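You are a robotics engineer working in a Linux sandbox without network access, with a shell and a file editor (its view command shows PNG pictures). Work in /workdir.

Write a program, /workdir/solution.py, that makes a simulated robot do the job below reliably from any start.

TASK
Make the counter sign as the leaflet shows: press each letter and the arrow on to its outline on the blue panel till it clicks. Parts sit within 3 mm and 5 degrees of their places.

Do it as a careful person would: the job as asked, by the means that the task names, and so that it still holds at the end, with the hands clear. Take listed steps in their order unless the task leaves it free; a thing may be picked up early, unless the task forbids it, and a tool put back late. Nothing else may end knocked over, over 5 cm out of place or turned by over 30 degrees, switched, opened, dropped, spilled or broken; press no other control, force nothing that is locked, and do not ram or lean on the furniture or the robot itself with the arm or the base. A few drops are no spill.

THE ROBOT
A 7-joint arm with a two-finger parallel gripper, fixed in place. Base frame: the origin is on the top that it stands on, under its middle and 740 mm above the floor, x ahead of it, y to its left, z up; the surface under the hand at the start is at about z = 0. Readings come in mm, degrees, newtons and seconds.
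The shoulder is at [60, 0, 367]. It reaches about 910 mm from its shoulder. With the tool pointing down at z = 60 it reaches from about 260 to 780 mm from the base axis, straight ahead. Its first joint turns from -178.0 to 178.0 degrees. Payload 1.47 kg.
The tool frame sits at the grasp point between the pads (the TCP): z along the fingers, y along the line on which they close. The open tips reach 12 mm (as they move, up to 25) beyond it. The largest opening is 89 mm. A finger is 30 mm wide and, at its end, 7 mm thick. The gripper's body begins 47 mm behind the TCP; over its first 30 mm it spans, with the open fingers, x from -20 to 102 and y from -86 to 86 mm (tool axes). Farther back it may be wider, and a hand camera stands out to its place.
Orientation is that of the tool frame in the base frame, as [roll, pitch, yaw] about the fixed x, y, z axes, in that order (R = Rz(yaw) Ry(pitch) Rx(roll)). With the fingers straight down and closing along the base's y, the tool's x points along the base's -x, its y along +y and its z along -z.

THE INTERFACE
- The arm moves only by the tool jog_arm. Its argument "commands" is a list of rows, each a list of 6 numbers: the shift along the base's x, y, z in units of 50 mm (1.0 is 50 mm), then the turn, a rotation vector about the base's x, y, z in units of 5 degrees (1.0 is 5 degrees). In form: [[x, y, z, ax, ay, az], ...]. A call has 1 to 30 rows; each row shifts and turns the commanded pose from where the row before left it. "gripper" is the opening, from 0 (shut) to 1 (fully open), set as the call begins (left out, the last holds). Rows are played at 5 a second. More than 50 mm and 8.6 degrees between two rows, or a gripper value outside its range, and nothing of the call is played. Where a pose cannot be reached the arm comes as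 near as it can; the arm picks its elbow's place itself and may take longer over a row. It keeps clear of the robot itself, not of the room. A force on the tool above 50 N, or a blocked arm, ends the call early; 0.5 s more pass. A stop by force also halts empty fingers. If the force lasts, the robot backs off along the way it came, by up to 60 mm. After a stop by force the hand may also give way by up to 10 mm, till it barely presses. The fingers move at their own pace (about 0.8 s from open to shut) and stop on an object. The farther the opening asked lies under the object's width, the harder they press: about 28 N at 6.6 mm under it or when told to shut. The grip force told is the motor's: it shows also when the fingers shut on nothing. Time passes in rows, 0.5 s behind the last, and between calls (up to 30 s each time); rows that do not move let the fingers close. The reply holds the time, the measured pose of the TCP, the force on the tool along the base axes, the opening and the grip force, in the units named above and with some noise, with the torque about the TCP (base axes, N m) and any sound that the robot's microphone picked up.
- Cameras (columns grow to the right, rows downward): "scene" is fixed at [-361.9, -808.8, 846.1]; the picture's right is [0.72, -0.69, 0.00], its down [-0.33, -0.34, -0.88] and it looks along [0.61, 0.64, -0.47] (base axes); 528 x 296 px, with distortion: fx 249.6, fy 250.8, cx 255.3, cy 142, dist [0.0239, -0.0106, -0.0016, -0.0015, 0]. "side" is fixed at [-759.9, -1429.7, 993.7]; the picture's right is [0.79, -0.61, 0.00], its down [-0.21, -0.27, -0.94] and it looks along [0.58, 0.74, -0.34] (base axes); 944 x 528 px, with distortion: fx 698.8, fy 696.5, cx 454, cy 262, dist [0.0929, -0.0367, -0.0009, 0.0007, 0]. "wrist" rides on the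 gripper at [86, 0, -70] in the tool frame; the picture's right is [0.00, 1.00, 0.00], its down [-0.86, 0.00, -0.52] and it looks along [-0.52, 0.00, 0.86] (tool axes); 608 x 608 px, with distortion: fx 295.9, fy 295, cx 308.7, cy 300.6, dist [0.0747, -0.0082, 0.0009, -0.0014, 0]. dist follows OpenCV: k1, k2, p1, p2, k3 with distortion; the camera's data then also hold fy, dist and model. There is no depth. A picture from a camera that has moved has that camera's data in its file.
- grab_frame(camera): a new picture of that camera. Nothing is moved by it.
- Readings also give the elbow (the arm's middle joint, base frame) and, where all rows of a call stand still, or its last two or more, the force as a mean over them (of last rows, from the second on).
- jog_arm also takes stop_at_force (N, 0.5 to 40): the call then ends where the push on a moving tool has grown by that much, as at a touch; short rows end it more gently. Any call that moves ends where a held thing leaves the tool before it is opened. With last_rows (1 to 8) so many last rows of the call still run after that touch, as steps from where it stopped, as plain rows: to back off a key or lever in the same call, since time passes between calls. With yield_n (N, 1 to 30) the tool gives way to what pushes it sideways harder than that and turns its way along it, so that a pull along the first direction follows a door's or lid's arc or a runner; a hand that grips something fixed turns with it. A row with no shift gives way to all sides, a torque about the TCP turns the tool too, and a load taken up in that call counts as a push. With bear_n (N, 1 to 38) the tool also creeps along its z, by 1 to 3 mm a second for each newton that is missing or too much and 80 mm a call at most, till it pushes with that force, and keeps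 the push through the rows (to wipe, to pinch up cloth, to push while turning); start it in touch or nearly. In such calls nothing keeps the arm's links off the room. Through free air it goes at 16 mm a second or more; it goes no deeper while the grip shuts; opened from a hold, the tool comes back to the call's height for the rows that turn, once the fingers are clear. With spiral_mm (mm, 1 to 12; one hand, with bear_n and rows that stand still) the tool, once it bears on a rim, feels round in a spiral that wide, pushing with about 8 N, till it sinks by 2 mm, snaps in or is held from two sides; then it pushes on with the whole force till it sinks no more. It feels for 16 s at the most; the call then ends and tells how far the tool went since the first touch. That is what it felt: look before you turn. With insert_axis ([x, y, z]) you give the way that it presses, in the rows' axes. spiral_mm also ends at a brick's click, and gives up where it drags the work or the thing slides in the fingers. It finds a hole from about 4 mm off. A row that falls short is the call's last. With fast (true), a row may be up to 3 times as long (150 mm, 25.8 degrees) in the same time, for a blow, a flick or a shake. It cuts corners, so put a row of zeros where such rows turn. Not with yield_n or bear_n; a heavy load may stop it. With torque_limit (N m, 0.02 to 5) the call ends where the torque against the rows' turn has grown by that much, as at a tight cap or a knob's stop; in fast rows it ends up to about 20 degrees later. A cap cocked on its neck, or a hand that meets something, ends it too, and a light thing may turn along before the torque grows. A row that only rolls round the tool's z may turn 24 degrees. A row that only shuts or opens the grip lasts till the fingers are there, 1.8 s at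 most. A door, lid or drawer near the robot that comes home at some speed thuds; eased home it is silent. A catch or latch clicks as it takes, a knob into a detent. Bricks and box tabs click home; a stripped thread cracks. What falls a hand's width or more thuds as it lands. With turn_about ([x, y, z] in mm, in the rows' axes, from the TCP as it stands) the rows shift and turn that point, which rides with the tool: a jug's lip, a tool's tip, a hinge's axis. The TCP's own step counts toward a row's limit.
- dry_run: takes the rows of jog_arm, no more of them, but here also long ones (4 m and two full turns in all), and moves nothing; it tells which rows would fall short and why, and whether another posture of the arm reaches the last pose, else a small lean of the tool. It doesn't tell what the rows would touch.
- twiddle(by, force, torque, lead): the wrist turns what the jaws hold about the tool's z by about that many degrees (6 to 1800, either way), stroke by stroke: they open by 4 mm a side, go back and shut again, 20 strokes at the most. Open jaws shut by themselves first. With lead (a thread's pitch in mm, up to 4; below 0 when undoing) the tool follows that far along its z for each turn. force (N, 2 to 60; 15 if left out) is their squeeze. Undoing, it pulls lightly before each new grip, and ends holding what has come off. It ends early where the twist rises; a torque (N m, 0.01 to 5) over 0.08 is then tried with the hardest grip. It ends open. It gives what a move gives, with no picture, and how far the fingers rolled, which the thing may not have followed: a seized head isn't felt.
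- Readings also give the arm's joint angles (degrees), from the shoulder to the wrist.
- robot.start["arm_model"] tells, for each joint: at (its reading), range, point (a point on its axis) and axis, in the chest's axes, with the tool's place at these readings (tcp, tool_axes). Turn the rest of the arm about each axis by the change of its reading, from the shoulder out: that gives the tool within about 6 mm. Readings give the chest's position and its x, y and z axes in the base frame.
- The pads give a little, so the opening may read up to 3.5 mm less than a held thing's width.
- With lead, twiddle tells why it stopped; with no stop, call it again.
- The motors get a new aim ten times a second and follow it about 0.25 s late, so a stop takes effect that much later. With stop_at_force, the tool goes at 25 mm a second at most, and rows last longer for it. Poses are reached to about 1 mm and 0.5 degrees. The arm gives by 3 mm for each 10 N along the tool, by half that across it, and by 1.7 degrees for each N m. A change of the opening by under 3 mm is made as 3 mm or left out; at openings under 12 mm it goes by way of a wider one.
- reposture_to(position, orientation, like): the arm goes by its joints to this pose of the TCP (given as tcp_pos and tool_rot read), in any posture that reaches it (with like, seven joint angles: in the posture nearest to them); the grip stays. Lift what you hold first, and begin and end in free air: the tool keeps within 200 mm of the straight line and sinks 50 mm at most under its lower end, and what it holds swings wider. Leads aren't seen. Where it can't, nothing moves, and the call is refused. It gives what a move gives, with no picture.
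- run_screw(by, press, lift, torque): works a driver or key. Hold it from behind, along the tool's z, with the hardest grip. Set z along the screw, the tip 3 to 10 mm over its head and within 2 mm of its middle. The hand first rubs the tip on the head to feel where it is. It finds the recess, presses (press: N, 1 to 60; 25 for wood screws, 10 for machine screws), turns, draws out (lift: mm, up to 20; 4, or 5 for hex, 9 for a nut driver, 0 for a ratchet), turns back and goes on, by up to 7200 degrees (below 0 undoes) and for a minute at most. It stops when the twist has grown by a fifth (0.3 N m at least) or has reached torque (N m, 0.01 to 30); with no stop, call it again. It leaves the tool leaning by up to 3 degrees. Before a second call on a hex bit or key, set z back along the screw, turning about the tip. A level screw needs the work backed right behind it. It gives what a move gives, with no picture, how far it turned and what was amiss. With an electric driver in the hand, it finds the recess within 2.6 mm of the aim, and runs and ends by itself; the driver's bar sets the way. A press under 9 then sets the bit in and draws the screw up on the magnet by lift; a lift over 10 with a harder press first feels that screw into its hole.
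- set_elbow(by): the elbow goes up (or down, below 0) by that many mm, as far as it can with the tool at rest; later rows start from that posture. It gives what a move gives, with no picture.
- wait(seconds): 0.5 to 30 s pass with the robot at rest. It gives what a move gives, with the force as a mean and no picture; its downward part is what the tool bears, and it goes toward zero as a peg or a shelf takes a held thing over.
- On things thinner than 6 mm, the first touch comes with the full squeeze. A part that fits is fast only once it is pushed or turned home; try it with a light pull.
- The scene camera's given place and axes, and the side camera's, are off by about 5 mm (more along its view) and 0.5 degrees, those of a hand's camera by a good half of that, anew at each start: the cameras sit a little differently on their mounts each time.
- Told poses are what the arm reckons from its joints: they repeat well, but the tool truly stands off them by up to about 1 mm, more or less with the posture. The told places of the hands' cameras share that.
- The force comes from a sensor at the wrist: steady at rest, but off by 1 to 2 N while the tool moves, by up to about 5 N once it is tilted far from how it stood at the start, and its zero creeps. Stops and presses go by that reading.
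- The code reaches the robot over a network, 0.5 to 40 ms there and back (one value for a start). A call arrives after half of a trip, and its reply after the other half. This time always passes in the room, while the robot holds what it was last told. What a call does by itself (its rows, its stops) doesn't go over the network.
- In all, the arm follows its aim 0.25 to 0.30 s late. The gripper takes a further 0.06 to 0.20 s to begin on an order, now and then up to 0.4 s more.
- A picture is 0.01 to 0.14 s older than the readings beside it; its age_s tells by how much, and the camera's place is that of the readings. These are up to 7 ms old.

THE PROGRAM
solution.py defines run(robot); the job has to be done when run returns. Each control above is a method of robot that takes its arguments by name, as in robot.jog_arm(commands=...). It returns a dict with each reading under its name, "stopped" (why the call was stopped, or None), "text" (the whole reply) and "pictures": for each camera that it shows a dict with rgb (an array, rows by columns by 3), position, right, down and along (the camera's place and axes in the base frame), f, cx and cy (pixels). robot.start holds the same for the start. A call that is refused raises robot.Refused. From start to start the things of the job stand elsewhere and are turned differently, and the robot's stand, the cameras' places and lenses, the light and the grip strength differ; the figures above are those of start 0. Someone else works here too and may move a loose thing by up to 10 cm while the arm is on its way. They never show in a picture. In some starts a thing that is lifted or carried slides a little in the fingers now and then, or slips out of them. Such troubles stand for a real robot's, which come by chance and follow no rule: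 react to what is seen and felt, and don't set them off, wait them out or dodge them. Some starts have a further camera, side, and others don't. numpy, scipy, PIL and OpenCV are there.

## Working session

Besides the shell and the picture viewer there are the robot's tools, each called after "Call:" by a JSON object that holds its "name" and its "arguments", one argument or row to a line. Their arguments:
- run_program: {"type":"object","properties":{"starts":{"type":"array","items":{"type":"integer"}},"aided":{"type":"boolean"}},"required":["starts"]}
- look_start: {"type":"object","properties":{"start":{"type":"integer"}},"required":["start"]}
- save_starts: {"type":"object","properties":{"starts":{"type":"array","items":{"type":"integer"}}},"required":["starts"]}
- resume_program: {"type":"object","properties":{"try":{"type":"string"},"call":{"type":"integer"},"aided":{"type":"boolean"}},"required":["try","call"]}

Start 0 reads:
t: 0.0
tcp_pos: [272.7, -360.1, 317.0]
tool_rot: [-180.0, -0.1, -179.9]
force: [0.0, 0.0, 0.0]
moment: [0.0, 0.0, 0.0]
gripper_width: 88.9
gripper_force: 0.1
joint angles: [-63.3, -9.0, 3.8, 128.5, 0.6, 60.6, 120.0]
elbow: [65.8, -4.0, 665.0]
chest position: [0.0, 0.1, 367.0]
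chest axes: [[1.0, -0.0004, 0.0], [0.0004, 1.0, 0.0], [0.0, 0.0, 1.0]]
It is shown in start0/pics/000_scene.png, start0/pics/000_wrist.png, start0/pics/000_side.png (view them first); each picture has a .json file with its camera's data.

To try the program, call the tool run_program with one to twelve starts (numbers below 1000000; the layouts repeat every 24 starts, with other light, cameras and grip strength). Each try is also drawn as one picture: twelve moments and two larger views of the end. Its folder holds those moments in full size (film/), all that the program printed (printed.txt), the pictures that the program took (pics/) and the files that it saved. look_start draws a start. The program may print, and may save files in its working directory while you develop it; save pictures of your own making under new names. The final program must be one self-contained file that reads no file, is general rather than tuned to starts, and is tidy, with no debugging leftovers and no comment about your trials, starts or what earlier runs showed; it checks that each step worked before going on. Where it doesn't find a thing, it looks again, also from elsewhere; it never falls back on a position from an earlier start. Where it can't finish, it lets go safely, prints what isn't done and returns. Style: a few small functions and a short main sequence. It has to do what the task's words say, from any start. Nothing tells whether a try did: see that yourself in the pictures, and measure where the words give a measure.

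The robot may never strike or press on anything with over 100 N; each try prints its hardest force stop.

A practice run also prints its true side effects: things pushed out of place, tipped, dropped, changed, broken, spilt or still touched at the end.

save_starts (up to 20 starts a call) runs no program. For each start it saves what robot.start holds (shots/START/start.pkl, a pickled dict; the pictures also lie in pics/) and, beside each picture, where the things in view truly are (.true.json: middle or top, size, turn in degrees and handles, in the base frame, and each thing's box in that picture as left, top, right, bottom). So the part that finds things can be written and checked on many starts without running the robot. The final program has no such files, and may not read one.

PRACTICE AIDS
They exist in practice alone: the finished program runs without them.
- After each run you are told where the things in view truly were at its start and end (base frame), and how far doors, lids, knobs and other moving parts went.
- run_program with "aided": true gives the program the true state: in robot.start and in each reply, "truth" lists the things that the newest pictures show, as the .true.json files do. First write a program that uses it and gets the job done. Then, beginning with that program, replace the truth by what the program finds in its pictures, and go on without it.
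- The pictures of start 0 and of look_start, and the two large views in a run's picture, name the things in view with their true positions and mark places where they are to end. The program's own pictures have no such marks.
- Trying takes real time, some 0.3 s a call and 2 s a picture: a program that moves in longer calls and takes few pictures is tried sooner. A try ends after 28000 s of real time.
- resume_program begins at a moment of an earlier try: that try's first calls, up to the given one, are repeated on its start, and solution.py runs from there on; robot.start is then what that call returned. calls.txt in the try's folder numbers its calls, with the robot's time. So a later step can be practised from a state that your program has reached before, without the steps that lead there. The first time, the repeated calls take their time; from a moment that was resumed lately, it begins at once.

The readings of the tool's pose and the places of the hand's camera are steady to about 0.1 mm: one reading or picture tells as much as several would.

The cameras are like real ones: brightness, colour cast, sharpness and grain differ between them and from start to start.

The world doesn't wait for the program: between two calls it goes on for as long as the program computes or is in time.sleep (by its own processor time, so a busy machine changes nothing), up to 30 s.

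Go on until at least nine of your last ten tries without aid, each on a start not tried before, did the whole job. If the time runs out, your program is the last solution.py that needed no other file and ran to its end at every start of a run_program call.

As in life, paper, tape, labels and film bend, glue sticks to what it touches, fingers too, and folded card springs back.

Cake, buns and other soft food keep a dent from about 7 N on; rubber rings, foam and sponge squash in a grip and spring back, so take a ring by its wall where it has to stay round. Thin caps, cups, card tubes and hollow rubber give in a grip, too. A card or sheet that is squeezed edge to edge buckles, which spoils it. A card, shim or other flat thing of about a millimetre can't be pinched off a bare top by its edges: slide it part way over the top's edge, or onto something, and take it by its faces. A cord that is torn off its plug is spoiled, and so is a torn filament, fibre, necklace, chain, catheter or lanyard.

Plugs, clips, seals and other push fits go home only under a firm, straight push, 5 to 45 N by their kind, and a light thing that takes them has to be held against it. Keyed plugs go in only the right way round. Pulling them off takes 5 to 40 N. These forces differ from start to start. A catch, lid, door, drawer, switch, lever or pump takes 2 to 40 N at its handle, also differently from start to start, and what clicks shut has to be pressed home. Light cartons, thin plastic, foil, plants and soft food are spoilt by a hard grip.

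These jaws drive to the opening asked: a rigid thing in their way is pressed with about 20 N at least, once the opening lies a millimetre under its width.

```bash
cd /workdir; ls -laR . | head -50; for f in start0/pics/*.json; do echo $f; cat $f; echo; done; nproc; python3 -c "import cv2, scipy, numpy; print(cv2.__version__, scipy.__version__, numpy.__version__)"
```

```text
.:
total 16
drwxr-xr-x  4 agent agent 4096 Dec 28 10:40 .
drwxr-xr-x 22 root  root  4096 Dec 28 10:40 ..
drwxr-xr-x  2 agent agent 4096 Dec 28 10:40 pics
drwxr-xr-x  3 agent agent 4096 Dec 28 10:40 start0

./pics:
total 8
drwxr-xr-x 2 agent agent 4096 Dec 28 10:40 .
drwxr-xr-x 4 agent agent 4096 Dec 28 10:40 ..

./start0:
total 12
drwxr-xr-x 3 agent agent 4096 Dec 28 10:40 .
drwxr-xr-x 4 agent agent 4096 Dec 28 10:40 ..
drwxr-xr-x 2 agent agent 4096 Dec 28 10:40 pics

./start0/pics:
total 1520
drwxr-xr-x 2 agent agent   4096 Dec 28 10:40 .
drwxr-xr-x 3 agent agent   4096 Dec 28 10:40 ..
-rw-r--r-- 1 agent agent    277 Jan  1  1970 000_scene.json
-rw-r--r-- 1 agent agent 272137 Jan  1  1970 000_scene.png
-rw-r--r-- 1 agent agent    277 Jan  1  1970 000_side.json
-rw-r--r-- 1 agent agent 698316 Jan  1  1970 000_side.png
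-rw-r--r-- 1 agent agent    274 Jan  1  1970 000_wrist.json
-rw-r--r-- 1 agent agent 559872 Jan  1  1970 000_wrist.png
start0/pics/000_scene.json
{"position": [-361.9, -808.8, 846.1], "right": [0.7235, -0.6903, 0.0], "down": [-0.3264, -0.3421, -0.8811], "along": [0.6082, 0.6375, -0.4729], "f": 249.6, "cx": 255.3, "cy": 142.0, "fy": 250.8, "dist": [0.0239, -0.0106, -0.0016, -0.0015, 0], "model": "radial", "age_s": 0.078}
start0/pics/000_side.json
{"position": [-759.9, -1429.7, 993.7], "right": [0.7899, -0.6132, 0.0], "down": [-0.2096, -0.2701, -0.9398], "along": [0.5762, 0.7424, -0.3419], "f": 698.8, "cx": 454.0, "cy": 262.0, "fy": 696.5, "dist": [0.0929, -0.0367, -0.0009, 0.0007, 0], "model": "radial", "age_s": 0.038}
start0/pics/000_wrist.json
{"position": [186.1, -359.3, 387.1], "right": [-0.0005, 1.0, -0.0019], "down": [0.8569, 0.0015, 0.5154], "along": [0.5154, -0.0014, -0.8569], "f": 295.9, "cx": 308.7, "cy": 300.6, "fy": 295.0, "dist": [0.0747, -0.0082, 0.0009, -0.0014, 0], "model": "radial", "age_s": 0.044}
2
4.12.0 1.16.1 2.3.5
```

View /workdir/start0/pics/000_scene.png

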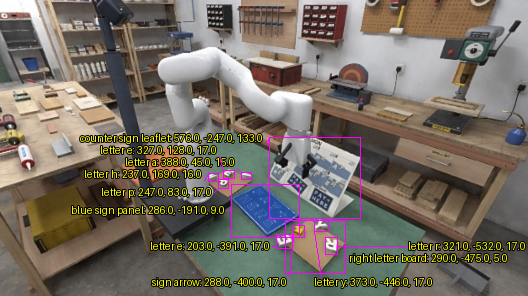

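View /workdir/start0/pics/000_wrist.png

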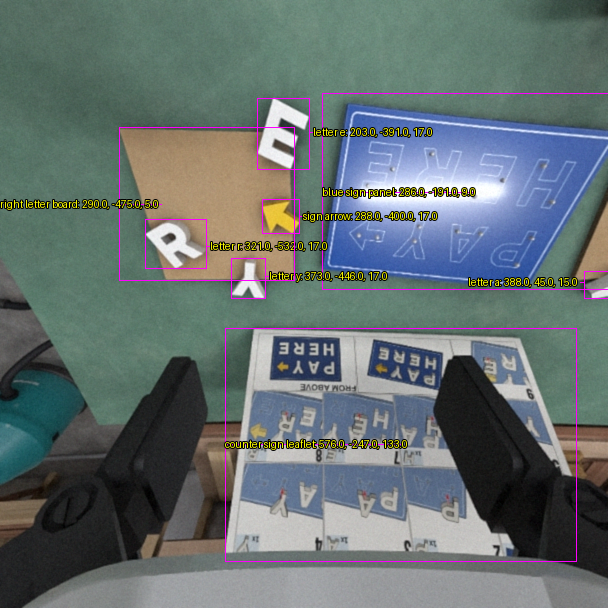

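View /workdir/start0/pics/000_side.png

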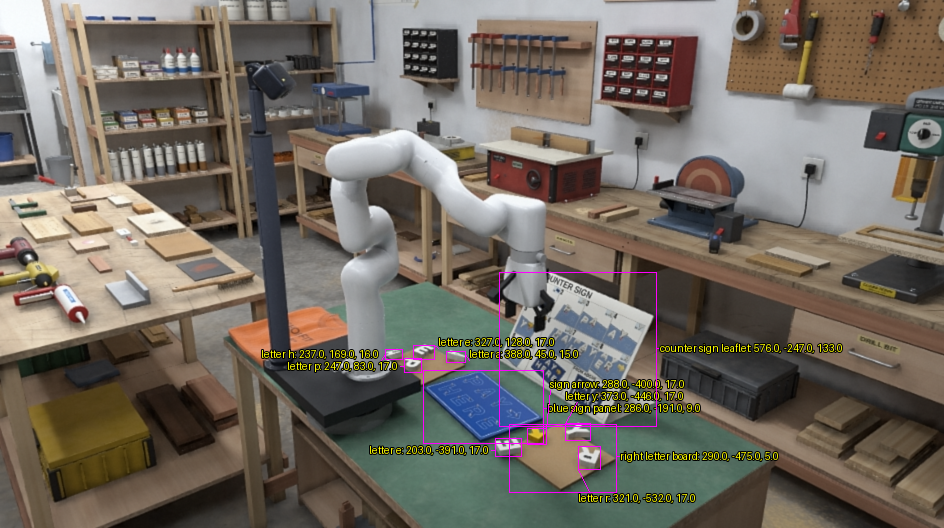

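Call:
{"name": "save_starts", "arguments": {
  "starts": [0,1,2,3,4,5,6,7,8,9,10,11]
}}

```text
shots/0: start.pkl, pics/000_scene.true.json, pics/000_wrist.true.json, pics/000_side.true.json
shots/1: start.pkl, pics/000_scene.true.json, pics/000_wrist.true.json, pics/000_side.true.json
shots/2: start.pkl, pics/000_scene.true.json, pics/000_wrist.true.json, pics/000_side.true.json
shots/3: start.pkl, pics/000_scene.true.json, pics/000_wrist.true.json, pics/000_side.true.json
shots/4: start.pkl, pics/000_scene.true.json, pics/000_wrist.true.json, pics/000_side.true.json
shots/5: start.pkl, pics/000_scene.true.json, pics/000_wrist.true.json, pics/000_side.true.json
shots/6: start.pkl, pics/000_scene.true.json, pics/000_wrist.true.json, pics/000_side.true.json
shots/7: start.pkl, pics/000_scene.true.json, pics/000_wrist.true.json, pics/000_side.true.json
shots/8: start.pkl, pics/000_scene.true.json, pics/000_wrist.true.json, pics/000_side.true.json
shots/9: start.pkl, pics/000_scene.true.json, pics/000_wrist.true.json, pics/000_side.true.json
shots/10: start.pkl, pics/000_scene.true.json, pics/000_wrist.true.json, pics/000_side.true.json
shots/11: start.pkl, pics/000_scene.true.json, pics/000_wrist.true.json, pics/000_side.true.json
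```

```bash
cd /workdir; ls -R shots/0 shots/1; cat shots/0/pics/000_wrist.true.json; echo; cat shots/0/pics/000_side.true.json; python3 -c "
import pickle
d=pickle.load(open('shots/0/start.pkl','rb'))
for k,v in d.items():
    if k=='pictures':
        for c,p in v.items(): print(c,{kk:(vv if kk!='rgb' else vv.shape) for kk,vv in p.items()})
    else: print(k,repr(v))
"
```

```text
shots/0:
pics
start.pkl

shots/0/pics:
000_scene.json
000_scene.png
000_scene.true.json
000_side.json
000_side.png
000_side.true.json
000_wrist.json
000_wrist.png
000_wrist.true.json

shots/1:
pics
start.pkl

shots/1/pics:
000_scene.json
000_scene.png
000_scene.true.json
000_side.json
000_side.png
000_side.true.json
000_wrist.json
000_wrist.png
000_wrist.true.json
{"time_s": 0.0, "things": [{"name": "blue sign panel", "centre": [286.0, -191.0, 9.0], "size": [290.0, 190.0, 18.0], "yaw": -97.0, "tilt": 0, "foot_top_z": [0.0, 18.0], "box": [322, 93, 622, 289]}, {"name": "letter p", "centre": [247.0, 83.0, 17.0], "size": [42.0, 52.0, 16.0], "yaw": -153.0, "tilt": 0, "foot_top_z": [9.0, 25.0]}, {"name": "letter a", "centre": [388.0, 45.0, 15.0], "size": [48.0, 52.0, 16.0], "yaw": -140.0, "tilt": 22, "foot_top_z": [-5.0, 35.0], "box": [584, 271, 616, 298]}, {"name": "letter y", "centre": [373.0, -446.0, 17.0], "size": [46.0, 52.0, 16.0], "yaw": -99.0, "tilt": 0, "foot_top_z": [9.0, 25.0], "box": [231, 258, 265, 298]}, {"name": "sign arrow", "centre": [288.0, -400.0, 17.0], "size": [47.0, 46.0, 16.0], "yaw": -123.0, "tilt": 0, "foot_top_z": [9.0, 25.0], "box": [262, 199, 299, 233]}, {"name": "letter h", "centre": [237.0, 169.0, 16.0], "size": [42.0, 52.0, 16.0], "yaw": 71.0, "tilt": 17, "foot_top_z": [0.0, 33.0]}, {"name": "letter e", "centre": [327.0, 128.0, 17.0], "size": [38.0, 52.0, 16.0], "yaw":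 -79.0, "tilt": 0, "foot_top_z": [9.0, 25.0]}, {"name": "letter r", "centre": [321.0, -532.0, 17.0], "size": [44.0, 52.0, 16.0], "yaw": 118.0, "tilt": 0, "foot_top_z": [9.0, 25.0], "box": [145, 219, 206, 268]}, {"name": "letter e", "centre": [203.0, -391.0, 17.0], "size": [38.0, 52.0, 16.0], "yaw": 67.0, "tilt": 0, "foot_top_z": [9.0, 25.0], "box": [257, 98, 309, 169]}, {"name": "right letter board", "centre": [290.0, -475.0, 5.0], "size": [180.0, 180.0, 9.0], "yaw": -90.0, "tilt": 0, "foot_top_z": [0.0, 9.0], "box": [119, 127, 294, 280]}, {"name": "counter sign leaflet", "centre": [576.0, -247.0, 133.0], "size": [420.0, 193.0, 265.0], "yaw": -93.0, "tilt": 0, "foot_top_z": [0.0, 265.0], "box": [225, 328, 576, 561]}]}
{"time_s": 0.0, "things": [{"name": "blue sign panel", "centre": [286.0, -191.0, 9.0], "size": [290.0, 190.0, 18.0], "yaw": -97.0, "tilt": 0, "foot_top_z": [0.0, 18.0], "box": [423, 370, 543, 443]}, {"name": "letter p", "centre": [247.0, 83.0, 17.0], "size": [42.0, 52.0, 16.0], "yaw": -153.0, "tilt": 0, "foot_top_z": [9.0, 25.0], "box": [404, 358, 421, 372]}, {"name": "letter a", "centre": [388.0, 45.0, 15.0], "size": [48.0, 52.0, 16.0], "yaw": -140.0, "tilt": 22, "foot_top_z": [-5.0, 35.0], "box": [446, 351, 465, 362]}, {"name": "letter y", "centre": [373.0, -446.0, 17.0], "size": [46.0, 52.0, 16.0], "yaw": -99.0, "tilt": 0, "foot_top_z": [9.0, 25.0], "box": [565, 423, 590, 440]}, {"name": "sign arrow", "centre": [288.0, -400.0, 17.0], "size": [47.0, 46.0, 16.0], "yaw": -123.0, "tilt": 0, "foot_top_z": [9.0, 25.0], "box": [527, 428, 546, 444]}, {"name": "letter h", "centre": [237.0, 169.0, 16.0], "size": [42.0, 52.0, 16.0], "yaw": 71.0, "tilt": 17, "foot_top_z": [0.0, 33.0], "box": [385, 349, 402, 359]}, {"name": "letter e", "centre": [327.0, 128.0, 17.0],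 "size": [38.0, 52.0, 16.0], "yaw": -79.0, "tilt": 0, "foot_top_z": [9.0, 25.0], "box": [413, 345, 434, 359]}, {"name": "letter r", "centre": [321.0, -532.0, 17.0], "size": [44.0, 52.0, 16.0], "yaw": 118.0, "tilt": 0, "foot_top_z": [9.0, 25.0], "box": [578, 446, 600, 469]}, {"name": "letter e", "centre": [203.0, -391.0, 17.0], "size": [38.0, 52.0, 16.0], "yaw": 67.0, "tilt": 0, "foot_top_z": [9.0, 25.0], "box": [495, 438, 521, 456]}, {"name": "right letter board", "centre": [290.0, -475.0, 5.0], "size": [180.0, 180.0, 9.0], "yaw": -90.0, "tilt": 0, "foot_top_z": [0.0, 9.0], "box": [509, 424, 616, 492]}, {"name": "counter sign leaflet", "centre": [576.0, -247.0, 133.0], "size": [420.0, 193.0, 265.0], "yaw": -93.0, "tilt": 0, "foot_top_z": [0.0, 265.0], "box": [499, 272, 656, 426]}]}stopped None
text 't: 0.0\ntcp_pos: [272.7, -360.1, 317.0]\ntool_rot: [-180.0, -0.1, -179.9]\nforce: [0.0, 0.0, 0.0]\nmoment: [0.0, 0.0, 0.0]\ngripper_width: 88.9\ngripper_force: 0.1\njoint angles: [-63.3, -9.0, 3.8, 128.5, 0.6, 60.6, 120.0]\nelbow: [65.8, -4.0, 665.0]\nchest position: [0.0, 0.1, 367.0]\nchest axes: [[1.0, -0.0004, 0.0], [0.0004, 1.0, 0.0], [0.0, 0.0, 1.0]]'
t 0.0
tcp_pos [272.7, -360.1, 317.0]
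tool_rot [-180.0, -0.1, -179.9]
force [0.0, 0.0, 0.0]
moment [0.0, 0.0, 0.0]
gripper_width 88.9
gripper_force 0.1
joint angles [-63.3, -9.0, 3.8, 128.5, 0.6, 60.6, 120.0]
elbow [65.8, -4.0, 665.0]
chest position [0.0, 0.1, 367.0]
chest axes [[1.0, -0.0004, 0.0], [0.0004, 1.0, 0.0], [0.0, 0.0, 1.0]]
scene {'position': array([-361.9, -808.8,  846.1]), 'right': array([ 0.7235, -0.6903,  0.    ]), 'down': array([-0.3264, -0.3421, -0.8811]), 'along': array([ 0.6082,  0.6375, -0.4729]), 'f': 249.6, 'cx': 255.3, 'cy': 142.0, 'fy': 250.8, 'dist': array([ 0.0239, -0.0106, -0.0016, -0.0015,  0.    ]), 'model': 'radial', 'age_s': 0.078, 'rgb': (296, 528, 3)}
wrist {'position': array([ 186.1, -359.3,  387.1]), 'right': array([-5.0e-04,  1.0e+00, -1.9e-03]), 'down': array([0.8569, 0.0015, 0.5154]), 'along': array([ 0.5154, -0.0014, -0.8569]), 'f': 295.9, 'cx': 308.7, 'cy': 300.6, 'fy': 295.0, 'dist': array([ 0.0747, -0.0082,  0.0009, -0.0014,  0.    ]), 'model': 'radial', 'age_s': 0.044, 'rgb': (608, 608, 3)}
side {'position': array([ -759.9, -1429.7,   993.7]), 'right': array([ 0.7899, -0.6132,  0.    ]), 'down': array([-0.2096, -0.2701, -0.9398]), 'along': array([ 0.5762,  0.7424, -0.3419]), 'f': 698.8, 'cx': 454.0, 'cy': 262.0, 'fy': 696.5, 'dist': array([ 0.0929, -0.0367, -0.0009,  0.0007,  0.    ]), 'model': 'radial', 'age_s': 0.038, 'rgb': (528, 944, 3)}
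arm_model {'at': [-63.3, -9.04, 3.76, 128.47, 0.59, 60.57, 119.99], 'range': [[-175.0, 175.0], [-116.0, 118.0], [-175.0, 175.0], [-3.0, 181.0], [-175.0, 175.0], [-95.0, 178.0], [-175.0, 175.0]], 'point': [[60.0, 0.0, 0.0], [60.0, 0.0, 0.0], [39.3, 41.1, 289.4], [65.6, -3.6, 297.6], [235.0, -294.2, 196.7], [235.0, -294.2, 196.7], [273.0, -359.9, 99.7]], 'axis': [[0.0, 0.0, 1.0], [0.8934, 0.4493, 0.0], [-0.0706, 0.1404, 0.9876], [0.8624, 0.5061, -0.0103], [0.4364, -0.7536, -0.4916], [0.865, 0.5018, -0.0013], [-0.0012, -0.0004, -1.0]], 'slides': [False, False, False, False, False, False, False], 'tcp': [272.8, -360.0, -50.1], 'tool_axes': [[-1.0, -0.0021, 0.0012], [-0.0021, 1.0, -0.0004], [-0.0012, -0.0004, -1.0]]}
```

Call:
{"name": "save_starts", "arguments": {
  "starts": [12,13,14,15,16,17,18,19,20,21,22,23]
}}

```text
shots/12: start.pkl, pics/000_scene.true.json, pics/000_wrist.true.json, pics/000_side.true.json
shots/13: start.pkl, pics/000_scene.true.json, pics/000_wrist.true.json, pics/000_side.true.json
shots/14: start.pkl, pics/000_scene.true.json, pics/000_wrist.true.json, pics/000_side.true.json
shots/15: start.pkl, pics/000_scene.true.json, pics/000_wrist.true.json, pics/000_side.true.json
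shots/16: start.pkl, pics/000_scene.true.json, pics/000_wrist.true.json, pics/000_side.true.json
shots/17: start.pkl, pics/000_scene.true.json, pics/000_wrist.true.json, pics/000_side.true.json
shots/18: start.pkl, pics/000_scene.true.json, pics/000_wrist.true.json, pics/000_side.true.json
shots/19: start.pkl, pics/000_scene.true.json, pics/000_wrist.true.json, pics/000_side.true.json
shots/20: start.pkl, pics/000_scene.true.json, pics/000_wrist.true.json, pics/000_side.true.json
shots/21: start.pkl, pics/000_scene.true.json, pics/000_wrist.true.json, pics/000_side.true.json
shots/22: start.pkl, pics/000_scene.true.json, pics/000_wrist.true.json, pics/000_side.true.json
shots/23: start.pkl, pics/000_scene.true.json, pics/000_wrist.true.json, pics/000_side.true.json
```

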